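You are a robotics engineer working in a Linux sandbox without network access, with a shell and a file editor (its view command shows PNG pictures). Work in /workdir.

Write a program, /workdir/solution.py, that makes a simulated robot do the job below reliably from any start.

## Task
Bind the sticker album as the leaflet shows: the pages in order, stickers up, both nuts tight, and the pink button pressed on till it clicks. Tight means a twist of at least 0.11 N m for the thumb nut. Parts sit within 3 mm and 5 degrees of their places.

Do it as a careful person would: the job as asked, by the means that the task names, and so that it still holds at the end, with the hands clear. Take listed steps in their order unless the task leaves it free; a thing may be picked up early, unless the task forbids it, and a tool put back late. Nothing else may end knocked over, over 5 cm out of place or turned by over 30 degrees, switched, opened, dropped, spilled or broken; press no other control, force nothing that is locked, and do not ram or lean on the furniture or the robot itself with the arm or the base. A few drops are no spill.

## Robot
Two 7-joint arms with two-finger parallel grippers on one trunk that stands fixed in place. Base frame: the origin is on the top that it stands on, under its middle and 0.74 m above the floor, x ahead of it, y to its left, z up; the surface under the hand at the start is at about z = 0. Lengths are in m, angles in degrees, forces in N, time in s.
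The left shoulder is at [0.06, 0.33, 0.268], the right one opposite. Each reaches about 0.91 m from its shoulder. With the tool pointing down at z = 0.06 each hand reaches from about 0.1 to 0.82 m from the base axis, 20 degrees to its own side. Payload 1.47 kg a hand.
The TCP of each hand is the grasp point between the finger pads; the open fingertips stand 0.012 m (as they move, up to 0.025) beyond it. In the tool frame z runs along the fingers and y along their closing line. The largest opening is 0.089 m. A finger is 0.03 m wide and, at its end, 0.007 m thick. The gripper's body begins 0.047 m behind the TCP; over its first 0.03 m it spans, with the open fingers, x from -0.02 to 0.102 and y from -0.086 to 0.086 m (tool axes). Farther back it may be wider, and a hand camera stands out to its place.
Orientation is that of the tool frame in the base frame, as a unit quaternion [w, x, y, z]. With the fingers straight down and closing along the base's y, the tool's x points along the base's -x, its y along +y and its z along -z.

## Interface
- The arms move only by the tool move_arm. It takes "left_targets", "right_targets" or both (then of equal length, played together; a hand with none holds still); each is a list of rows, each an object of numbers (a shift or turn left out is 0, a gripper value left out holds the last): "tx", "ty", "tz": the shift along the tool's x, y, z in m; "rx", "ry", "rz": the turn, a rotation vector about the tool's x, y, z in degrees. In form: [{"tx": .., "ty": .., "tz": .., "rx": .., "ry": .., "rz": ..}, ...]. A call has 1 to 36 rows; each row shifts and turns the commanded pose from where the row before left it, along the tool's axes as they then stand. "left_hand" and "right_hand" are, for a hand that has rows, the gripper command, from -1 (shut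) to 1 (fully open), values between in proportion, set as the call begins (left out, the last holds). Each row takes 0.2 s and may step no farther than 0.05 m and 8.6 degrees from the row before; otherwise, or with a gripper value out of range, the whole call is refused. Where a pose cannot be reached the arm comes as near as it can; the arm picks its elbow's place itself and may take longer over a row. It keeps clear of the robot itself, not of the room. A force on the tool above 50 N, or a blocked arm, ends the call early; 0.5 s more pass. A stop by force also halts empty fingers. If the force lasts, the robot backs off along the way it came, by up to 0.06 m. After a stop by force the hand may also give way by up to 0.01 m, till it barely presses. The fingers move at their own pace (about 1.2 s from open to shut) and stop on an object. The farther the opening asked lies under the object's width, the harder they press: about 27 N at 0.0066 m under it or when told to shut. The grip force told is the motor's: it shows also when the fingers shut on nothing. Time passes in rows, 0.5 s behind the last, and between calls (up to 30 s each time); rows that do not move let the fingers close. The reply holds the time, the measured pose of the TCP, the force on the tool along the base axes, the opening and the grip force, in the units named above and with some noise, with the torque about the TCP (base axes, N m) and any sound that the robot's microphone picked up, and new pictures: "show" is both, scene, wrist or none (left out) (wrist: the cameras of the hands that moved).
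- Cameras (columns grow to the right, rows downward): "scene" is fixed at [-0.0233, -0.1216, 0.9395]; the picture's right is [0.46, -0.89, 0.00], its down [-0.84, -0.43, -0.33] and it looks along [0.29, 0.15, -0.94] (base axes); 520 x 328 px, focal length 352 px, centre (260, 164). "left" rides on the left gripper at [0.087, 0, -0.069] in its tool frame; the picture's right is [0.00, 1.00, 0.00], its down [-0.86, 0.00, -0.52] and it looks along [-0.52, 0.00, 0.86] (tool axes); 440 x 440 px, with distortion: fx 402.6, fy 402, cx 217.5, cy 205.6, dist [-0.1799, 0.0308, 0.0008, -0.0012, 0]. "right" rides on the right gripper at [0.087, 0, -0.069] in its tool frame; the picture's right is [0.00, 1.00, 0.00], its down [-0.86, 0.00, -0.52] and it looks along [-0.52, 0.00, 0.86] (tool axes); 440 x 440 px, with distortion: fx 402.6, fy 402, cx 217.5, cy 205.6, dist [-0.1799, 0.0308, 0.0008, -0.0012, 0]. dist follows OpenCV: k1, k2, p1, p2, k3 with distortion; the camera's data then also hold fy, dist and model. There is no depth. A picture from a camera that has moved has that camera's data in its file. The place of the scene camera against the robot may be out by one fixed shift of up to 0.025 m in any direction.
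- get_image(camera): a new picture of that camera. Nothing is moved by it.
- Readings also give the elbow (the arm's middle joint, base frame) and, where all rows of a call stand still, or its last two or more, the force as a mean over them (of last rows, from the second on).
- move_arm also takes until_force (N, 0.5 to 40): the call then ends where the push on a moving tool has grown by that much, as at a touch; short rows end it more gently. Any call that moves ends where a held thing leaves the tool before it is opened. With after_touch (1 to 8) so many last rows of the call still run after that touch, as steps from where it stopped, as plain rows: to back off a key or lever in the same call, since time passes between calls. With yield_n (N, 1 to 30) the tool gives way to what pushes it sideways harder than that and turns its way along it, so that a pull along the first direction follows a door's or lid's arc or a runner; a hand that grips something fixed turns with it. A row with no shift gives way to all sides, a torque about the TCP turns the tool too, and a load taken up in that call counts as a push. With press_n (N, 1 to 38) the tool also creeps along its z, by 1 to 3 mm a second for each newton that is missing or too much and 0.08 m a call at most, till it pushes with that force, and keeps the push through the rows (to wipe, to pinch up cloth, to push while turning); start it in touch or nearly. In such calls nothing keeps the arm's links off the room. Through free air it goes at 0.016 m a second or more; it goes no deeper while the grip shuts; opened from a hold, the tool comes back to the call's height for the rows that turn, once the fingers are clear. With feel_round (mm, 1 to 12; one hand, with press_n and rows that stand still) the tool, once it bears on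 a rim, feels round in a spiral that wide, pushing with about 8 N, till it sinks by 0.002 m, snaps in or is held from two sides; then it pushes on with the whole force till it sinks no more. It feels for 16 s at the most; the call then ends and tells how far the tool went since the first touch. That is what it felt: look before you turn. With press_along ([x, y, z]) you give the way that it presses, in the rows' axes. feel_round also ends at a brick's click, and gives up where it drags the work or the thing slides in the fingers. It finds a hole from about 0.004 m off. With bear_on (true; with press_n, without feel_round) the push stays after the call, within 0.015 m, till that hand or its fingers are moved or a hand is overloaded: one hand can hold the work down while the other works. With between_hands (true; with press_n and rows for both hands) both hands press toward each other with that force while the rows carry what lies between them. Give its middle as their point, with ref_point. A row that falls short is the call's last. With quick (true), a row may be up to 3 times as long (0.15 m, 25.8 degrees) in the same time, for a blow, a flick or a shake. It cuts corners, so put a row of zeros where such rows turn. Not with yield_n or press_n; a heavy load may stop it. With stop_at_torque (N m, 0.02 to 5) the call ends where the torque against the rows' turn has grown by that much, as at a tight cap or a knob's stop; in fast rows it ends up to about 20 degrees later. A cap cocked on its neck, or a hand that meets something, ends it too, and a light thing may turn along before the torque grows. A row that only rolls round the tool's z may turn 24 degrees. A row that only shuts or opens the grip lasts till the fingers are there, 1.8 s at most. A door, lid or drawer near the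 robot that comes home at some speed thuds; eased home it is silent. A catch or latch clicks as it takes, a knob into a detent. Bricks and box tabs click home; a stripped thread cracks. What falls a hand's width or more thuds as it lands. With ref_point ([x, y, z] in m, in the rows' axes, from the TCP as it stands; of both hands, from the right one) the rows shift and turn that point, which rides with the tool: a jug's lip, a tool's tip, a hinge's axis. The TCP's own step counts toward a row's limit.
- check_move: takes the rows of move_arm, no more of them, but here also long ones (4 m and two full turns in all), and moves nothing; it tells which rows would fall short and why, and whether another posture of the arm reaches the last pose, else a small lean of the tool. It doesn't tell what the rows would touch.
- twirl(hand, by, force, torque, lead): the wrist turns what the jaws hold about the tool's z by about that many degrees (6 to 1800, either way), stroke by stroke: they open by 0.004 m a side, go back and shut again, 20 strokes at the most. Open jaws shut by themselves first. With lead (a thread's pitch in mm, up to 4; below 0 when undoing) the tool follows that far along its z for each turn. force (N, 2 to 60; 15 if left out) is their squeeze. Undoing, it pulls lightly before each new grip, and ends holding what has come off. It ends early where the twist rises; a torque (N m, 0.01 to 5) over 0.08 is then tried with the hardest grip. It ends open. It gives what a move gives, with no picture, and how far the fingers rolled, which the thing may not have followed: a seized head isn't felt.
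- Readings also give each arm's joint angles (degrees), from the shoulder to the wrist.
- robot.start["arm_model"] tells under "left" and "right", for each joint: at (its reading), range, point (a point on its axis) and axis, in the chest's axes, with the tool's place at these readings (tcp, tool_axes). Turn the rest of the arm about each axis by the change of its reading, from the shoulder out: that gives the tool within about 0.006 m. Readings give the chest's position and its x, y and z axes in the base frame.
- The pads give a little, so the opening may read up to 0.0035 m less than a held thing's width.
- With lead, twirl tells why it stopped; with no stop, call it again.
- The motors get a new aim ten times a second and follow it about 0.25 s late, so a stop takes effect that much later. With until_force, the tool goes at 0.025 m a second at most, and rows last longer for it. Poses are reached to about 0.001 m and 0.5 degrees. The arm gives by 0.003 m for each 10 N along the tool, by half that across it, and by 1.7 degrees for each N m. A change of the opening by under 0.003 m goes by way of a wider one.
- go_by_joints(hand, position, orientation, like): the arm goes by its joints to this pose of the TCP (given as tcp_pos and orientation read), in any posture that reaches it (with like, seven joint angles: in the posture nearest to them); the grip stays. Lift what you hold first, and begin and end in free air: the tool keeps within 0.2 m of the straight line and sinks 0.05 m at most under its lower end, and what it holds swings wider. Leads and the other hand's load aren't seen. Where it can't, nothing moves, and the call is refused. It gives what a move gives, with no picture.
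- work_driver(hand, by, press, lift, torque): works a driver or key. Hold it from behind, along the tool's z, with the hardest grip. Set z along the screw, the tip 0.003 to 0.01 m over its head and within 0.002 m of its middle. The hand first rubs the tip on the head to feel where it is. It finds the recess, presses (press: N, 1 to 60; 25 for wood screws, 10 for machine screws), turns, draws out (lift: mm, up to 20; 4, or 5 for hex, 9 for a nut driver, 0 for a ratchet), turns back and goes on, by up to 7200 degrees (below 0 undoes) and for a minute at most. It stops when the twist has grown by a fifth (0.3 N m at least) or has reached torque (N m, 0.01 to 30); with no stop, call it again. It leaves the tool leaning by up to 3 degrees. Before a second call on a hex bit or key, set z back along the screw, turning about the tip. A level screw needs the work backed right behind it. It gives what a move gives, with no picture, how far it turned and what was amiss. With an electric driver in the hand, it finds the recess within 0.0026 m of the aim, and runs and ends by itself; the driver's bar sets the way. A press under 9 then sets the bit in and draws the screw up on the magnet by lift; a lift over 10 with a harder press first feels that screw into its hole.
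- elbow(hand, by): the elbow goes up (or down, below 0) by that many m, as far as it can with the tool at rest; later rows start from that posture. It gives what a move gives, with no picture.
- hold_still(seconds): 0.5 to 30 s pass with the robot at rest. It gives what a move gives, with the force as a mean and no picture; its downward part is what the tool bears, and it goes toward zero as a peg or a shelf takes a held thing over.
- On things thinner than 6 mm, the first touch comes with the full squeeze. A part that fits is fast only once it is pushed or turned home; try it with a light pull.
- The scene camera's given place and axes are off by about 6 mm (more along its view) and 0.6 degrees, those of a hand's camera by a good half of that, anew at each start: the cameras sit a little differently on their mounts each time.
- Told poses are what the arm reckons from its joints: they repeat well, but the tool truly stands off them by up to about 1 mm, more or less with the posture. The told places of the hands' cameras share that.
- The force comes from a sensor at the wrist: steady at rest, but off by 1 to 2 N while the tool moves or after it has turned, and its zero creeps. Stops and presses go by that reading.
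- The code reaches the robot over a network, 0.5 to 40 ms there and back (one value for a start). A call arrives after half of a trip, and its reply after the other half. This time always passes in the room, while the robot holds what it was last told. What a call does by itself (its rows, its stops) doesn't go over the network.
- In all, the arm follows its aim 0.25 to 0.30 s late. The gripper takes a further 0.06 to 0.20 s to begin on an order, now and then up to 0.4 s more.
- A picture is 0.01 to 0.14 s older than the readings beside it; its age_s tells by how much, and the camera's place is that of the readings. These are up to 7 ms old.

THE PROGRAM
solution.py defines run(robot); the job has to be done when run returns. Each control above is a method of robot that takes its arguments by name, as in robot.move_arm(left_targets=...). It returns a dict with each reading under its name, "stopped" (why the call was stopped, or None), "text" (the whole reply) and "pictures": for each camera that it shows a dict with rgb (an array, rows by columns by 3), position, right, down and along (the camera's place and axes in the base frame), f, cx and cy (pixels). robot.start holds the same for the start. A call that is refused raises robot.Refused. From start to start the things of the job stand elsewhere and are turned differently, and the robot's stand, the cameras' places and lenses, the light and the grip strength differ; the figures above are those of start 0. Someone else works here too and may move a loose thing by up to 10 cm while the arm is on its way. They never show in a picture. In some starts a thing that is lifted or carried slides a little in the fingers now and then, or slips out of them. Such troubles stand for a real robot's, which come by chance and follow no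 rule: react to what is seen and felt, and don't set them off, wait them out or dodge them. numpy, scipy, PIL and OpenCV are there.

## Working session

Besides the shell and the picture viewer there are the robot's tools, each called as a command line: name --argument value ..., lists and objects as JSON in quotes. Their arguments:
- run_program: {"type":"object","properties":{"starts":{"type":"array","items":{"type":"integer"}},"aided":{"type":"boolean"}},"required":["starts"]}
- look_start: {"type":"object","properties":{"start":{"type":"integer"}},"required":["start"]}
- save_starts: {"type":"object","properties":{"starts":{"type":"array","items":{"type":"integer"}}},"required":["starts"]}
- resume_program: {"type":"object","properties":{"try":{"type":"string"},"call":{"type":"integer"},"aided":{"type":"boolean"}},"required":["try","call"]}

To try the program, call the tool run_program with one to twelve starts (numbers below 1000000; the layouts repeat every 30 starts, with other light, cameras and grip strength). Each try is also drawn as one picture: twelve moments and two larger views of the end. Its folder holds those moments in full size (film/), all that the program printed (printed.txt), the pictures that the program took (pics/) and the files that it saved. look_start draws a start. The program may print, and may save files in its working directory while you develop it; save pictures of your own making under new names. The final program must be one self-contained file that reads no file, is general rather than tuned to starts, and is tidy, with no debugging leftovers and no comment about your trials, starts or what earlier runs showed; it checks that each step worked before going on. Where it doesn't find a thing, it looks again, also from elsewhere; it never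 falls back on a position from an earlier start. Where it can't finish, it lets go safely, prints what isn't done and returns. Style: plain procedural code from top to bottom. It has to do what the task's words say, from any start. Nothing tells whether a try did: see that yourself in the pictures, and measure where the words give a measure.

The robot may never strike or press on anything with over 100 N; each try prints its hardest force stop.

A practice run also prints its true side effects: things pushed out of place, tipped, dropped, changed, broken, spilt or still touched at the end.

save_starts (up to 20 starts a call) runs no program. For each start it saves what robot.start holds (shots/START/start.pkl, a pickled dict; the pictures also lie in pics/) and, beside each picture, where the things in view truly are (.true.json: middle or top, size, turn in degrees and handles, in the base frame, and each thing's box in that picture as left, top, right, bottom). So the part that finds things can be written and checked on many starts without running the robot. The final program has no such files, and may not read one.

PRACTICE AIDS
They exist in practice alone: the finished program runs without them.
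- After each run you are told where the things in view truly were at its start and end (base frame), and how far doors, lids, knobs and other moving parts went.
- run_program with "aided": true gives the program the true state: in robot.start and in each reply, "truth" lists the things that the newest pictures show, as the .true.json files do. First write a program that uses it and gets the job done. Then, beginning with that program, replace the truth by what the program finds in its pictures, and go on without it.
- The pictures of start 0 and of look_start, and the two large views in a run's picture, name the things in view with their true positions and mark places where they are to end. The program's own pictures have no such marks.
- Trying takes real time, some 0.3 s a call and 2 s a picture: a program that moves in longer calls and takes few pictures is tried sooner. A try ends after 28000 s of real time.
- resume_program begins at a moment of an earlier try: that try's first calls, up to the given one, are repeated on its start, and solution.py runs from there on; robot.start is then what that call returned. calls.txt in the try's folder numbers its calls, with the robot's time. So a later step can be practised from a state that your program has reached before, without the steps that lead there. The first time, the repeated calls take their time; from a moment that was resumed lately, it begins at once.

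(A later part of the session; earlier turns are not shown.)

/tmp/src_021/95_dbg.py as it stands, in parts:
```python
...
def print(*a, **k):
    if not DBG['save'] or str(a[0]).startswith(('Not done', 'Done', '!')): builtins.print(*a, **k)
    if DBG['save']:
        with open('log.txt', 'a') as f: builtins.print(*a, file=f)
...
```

```bash
cd /workdir && cmp solution.py dev/final_v2.py && cmp solution.py runs/047_start636/solution.py && echo same; for r in runs/047*; do echo "$(basename $r) first hold_still: $(grep -m1 hold_still $r/calls.txt | cut -d' ' -f1) holds: $(grep -c hold_still $r/calls.txt) twirls: $(grep -c twirl $r/calls.txt) pics: $(ls $r/pics | grep -c png) calls: $(wc -l < $r/calls.txt)"; done; grep -l "left the tool\|thud" runs/046*/log.txt; python3 - <<'EOF'
from PIL import Image
import glob
im=Image.new('RGB',(1600,900))
for i,r in enumerate(sorted(glob.glob('/workdir/runs/047*'))):
    f=sorted(glob.glob(r+'/film/*.png'))[-1]
    a=Image.open(f); w,h=a.size
    im.paste(a.crop((int(w*.15),int(h*.45),int(w*.65),int(h*1.0))).resize((400,300),Image.LANCZOS),(400*(i%4),300*(i//4)))
im.save('/workdir/out/ends.png'); print(w,h)
EOF
```

```text
same
047_start624 first hold_still: 247 holds: 3 twirls: 8 pics: 48 calls: 371
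047_start625 first hold_still: 237 holds: 3 twirls: 7 pics: 58 calls: 431
047_start626 first hold_still: 242 holds: 3 twirls: 8 pics: 48 calls: 375
047_start627 first hold_still: 234 holds: 3 twirls: 8 pics: 51 calls: 389
047_start628 first hold_still: 247 holds: 3 twirls: 7 pics: 49 calls: 378
047_start629 first hold_still: 251 holds: 3 twirls: 8 pics: 59 calls: 450
047_start630 first hold_still: 239 holds: 3 twirls: 8 pics: 48 calls: 374
047_start631 first hold_still: 238 holds: 3 twirls: 8 pics: 51 calls: 376
047_start632 first hold_still: 244 holds: 3 twirls: 8 pics: 55 calls: 428
047_start633 first hold_still: 261 holds: 3 twirls: 8 pics: 51 calls: 402
047_start634 first hold_still: 246 holds: 3 twirls: 8 pics: 48 calls: 370
047_start636 first hold_still: 231 holds: 3 twirls: 8 pics: 56 calls: 428
640 400
```

View /workdir/out/ends.png

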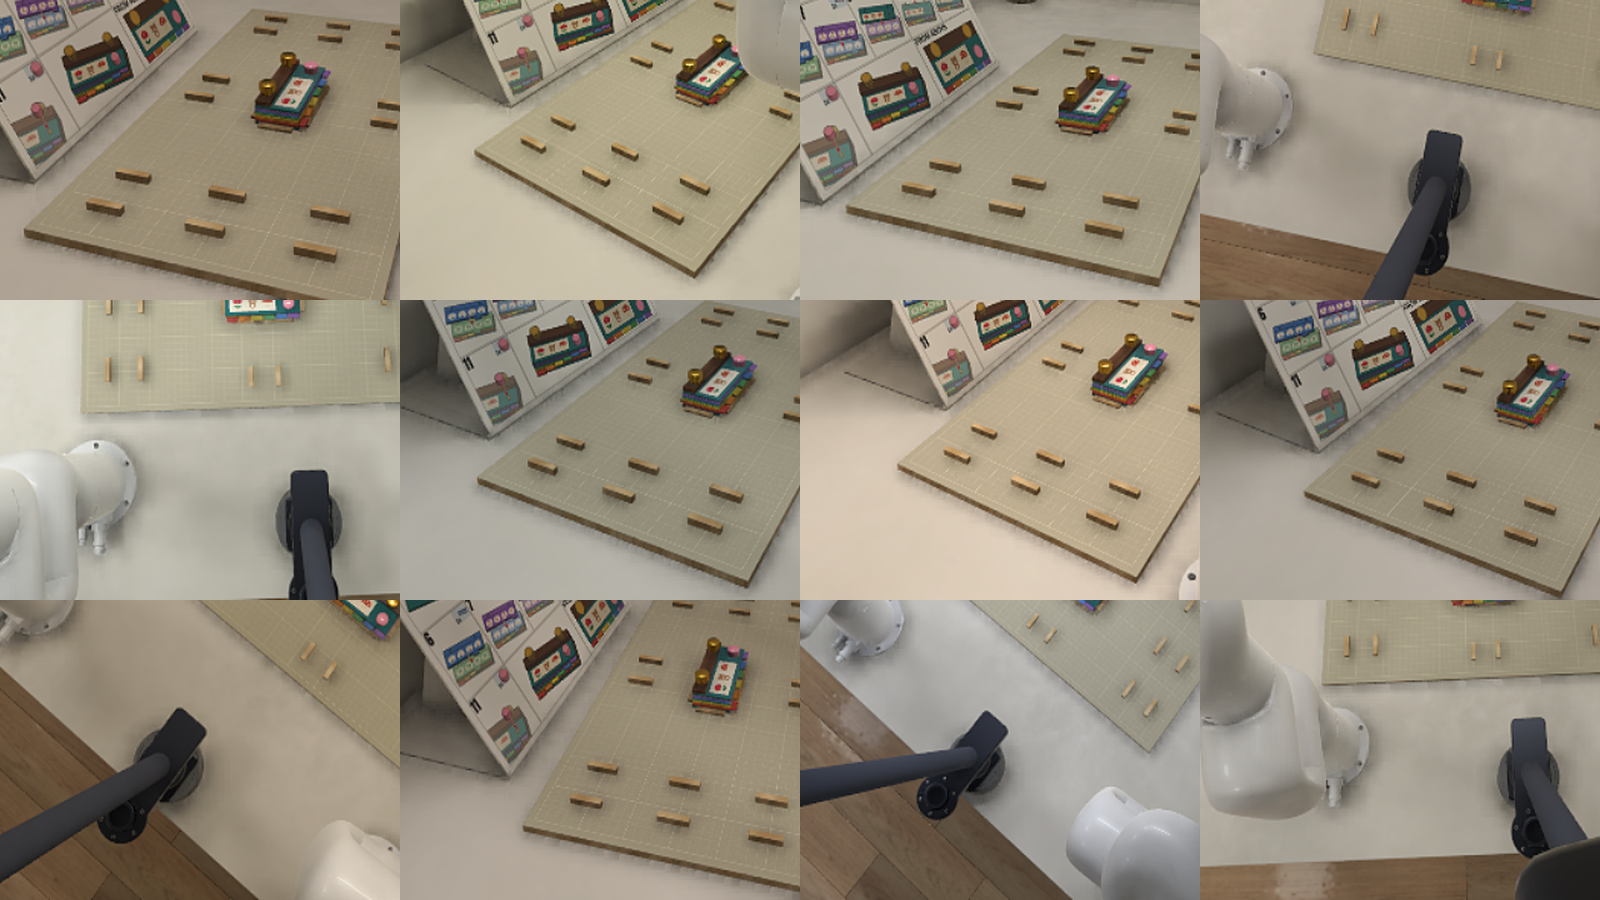

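```bash
cd /workdir && python3 - <<'EOF'
from PIL import Image, ImageDraw
import glob, os
rows=[]
for s in (629,632):
    fs=sorted(glob.glob(f'runs/047_start{s}/pics/*.png'))[-24:]
    rows+=[(s,f) for f in fs]
im=Image.new('RGB',(1600,1200))
for i,(s,f) in enumerate(rows):
    a=Image.open(f).convert('RGB').resize((200,200),Image.LANCZOS); ImageDraw.Draw(a).text((2,2),f'{s} '+os.path.basename(f)[:-4],fill=(255,0,0))
    im.paste(a,(200*(i%8),200*(i//8)))
im.save('out/a.png')
EOF
```

```text
(no output)
```

View /workdir/out/a.png

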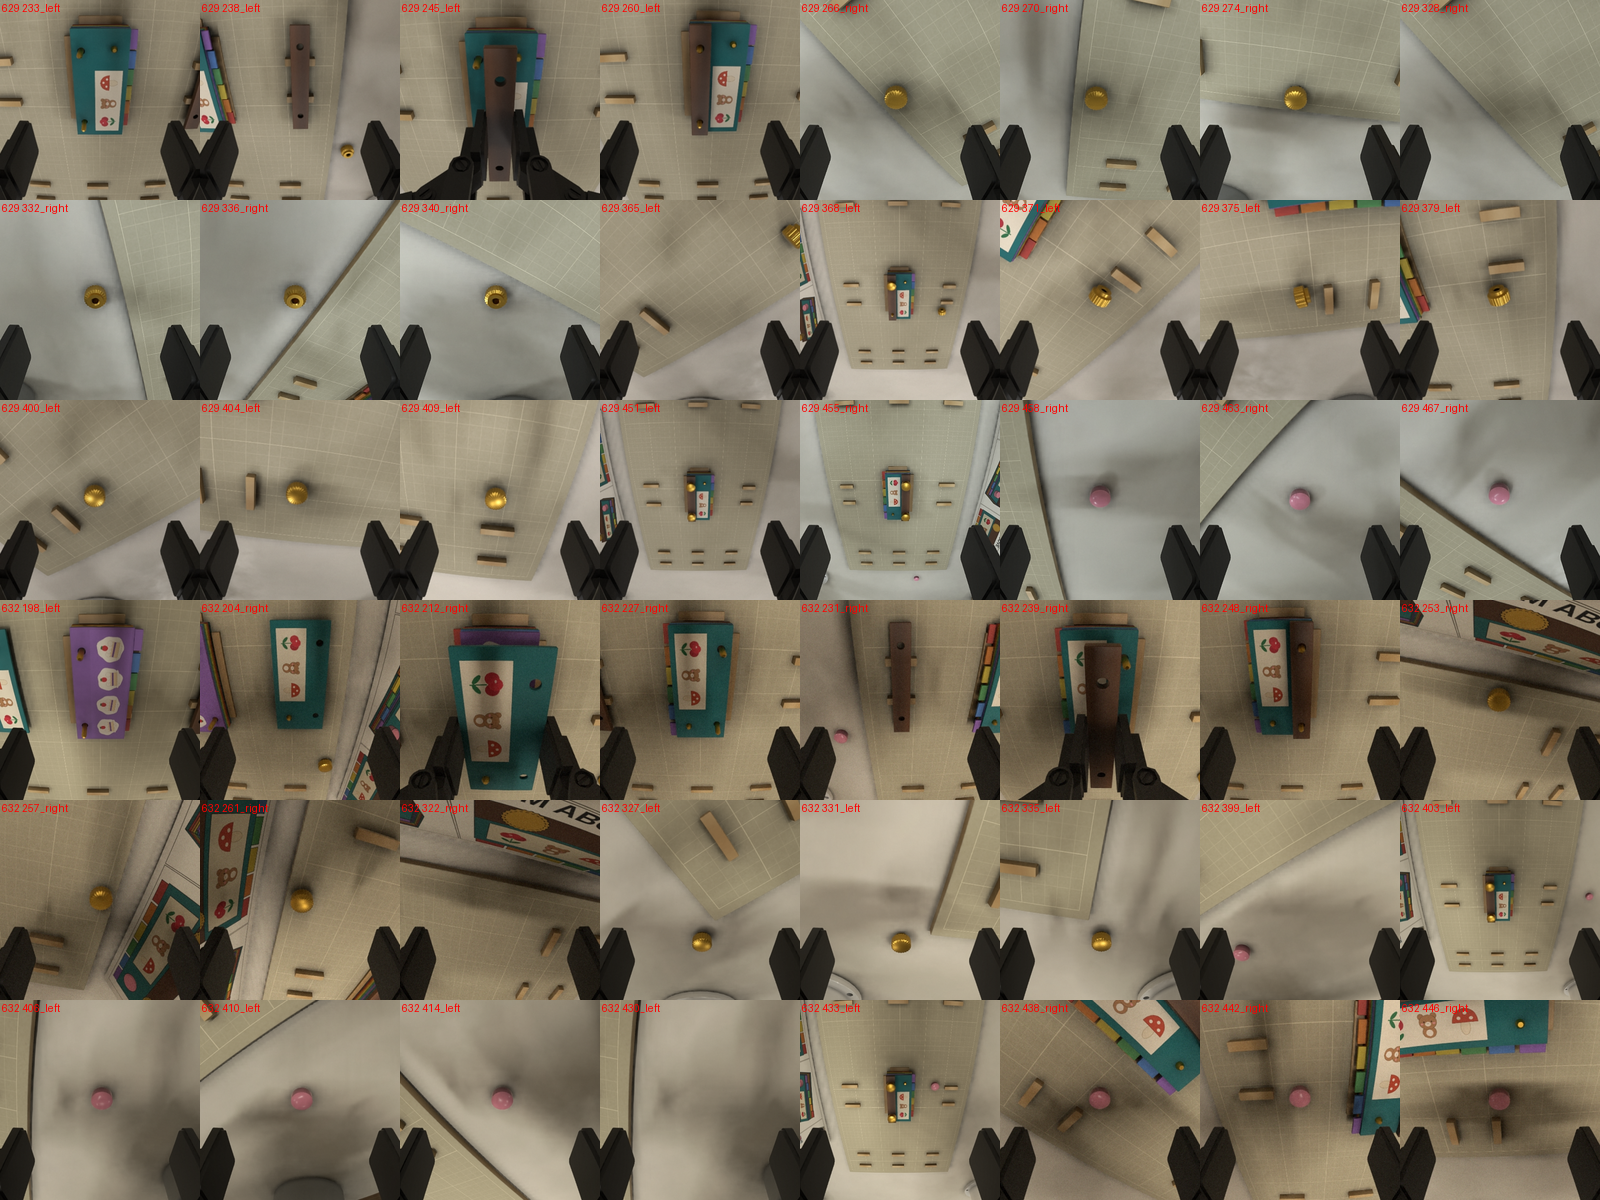

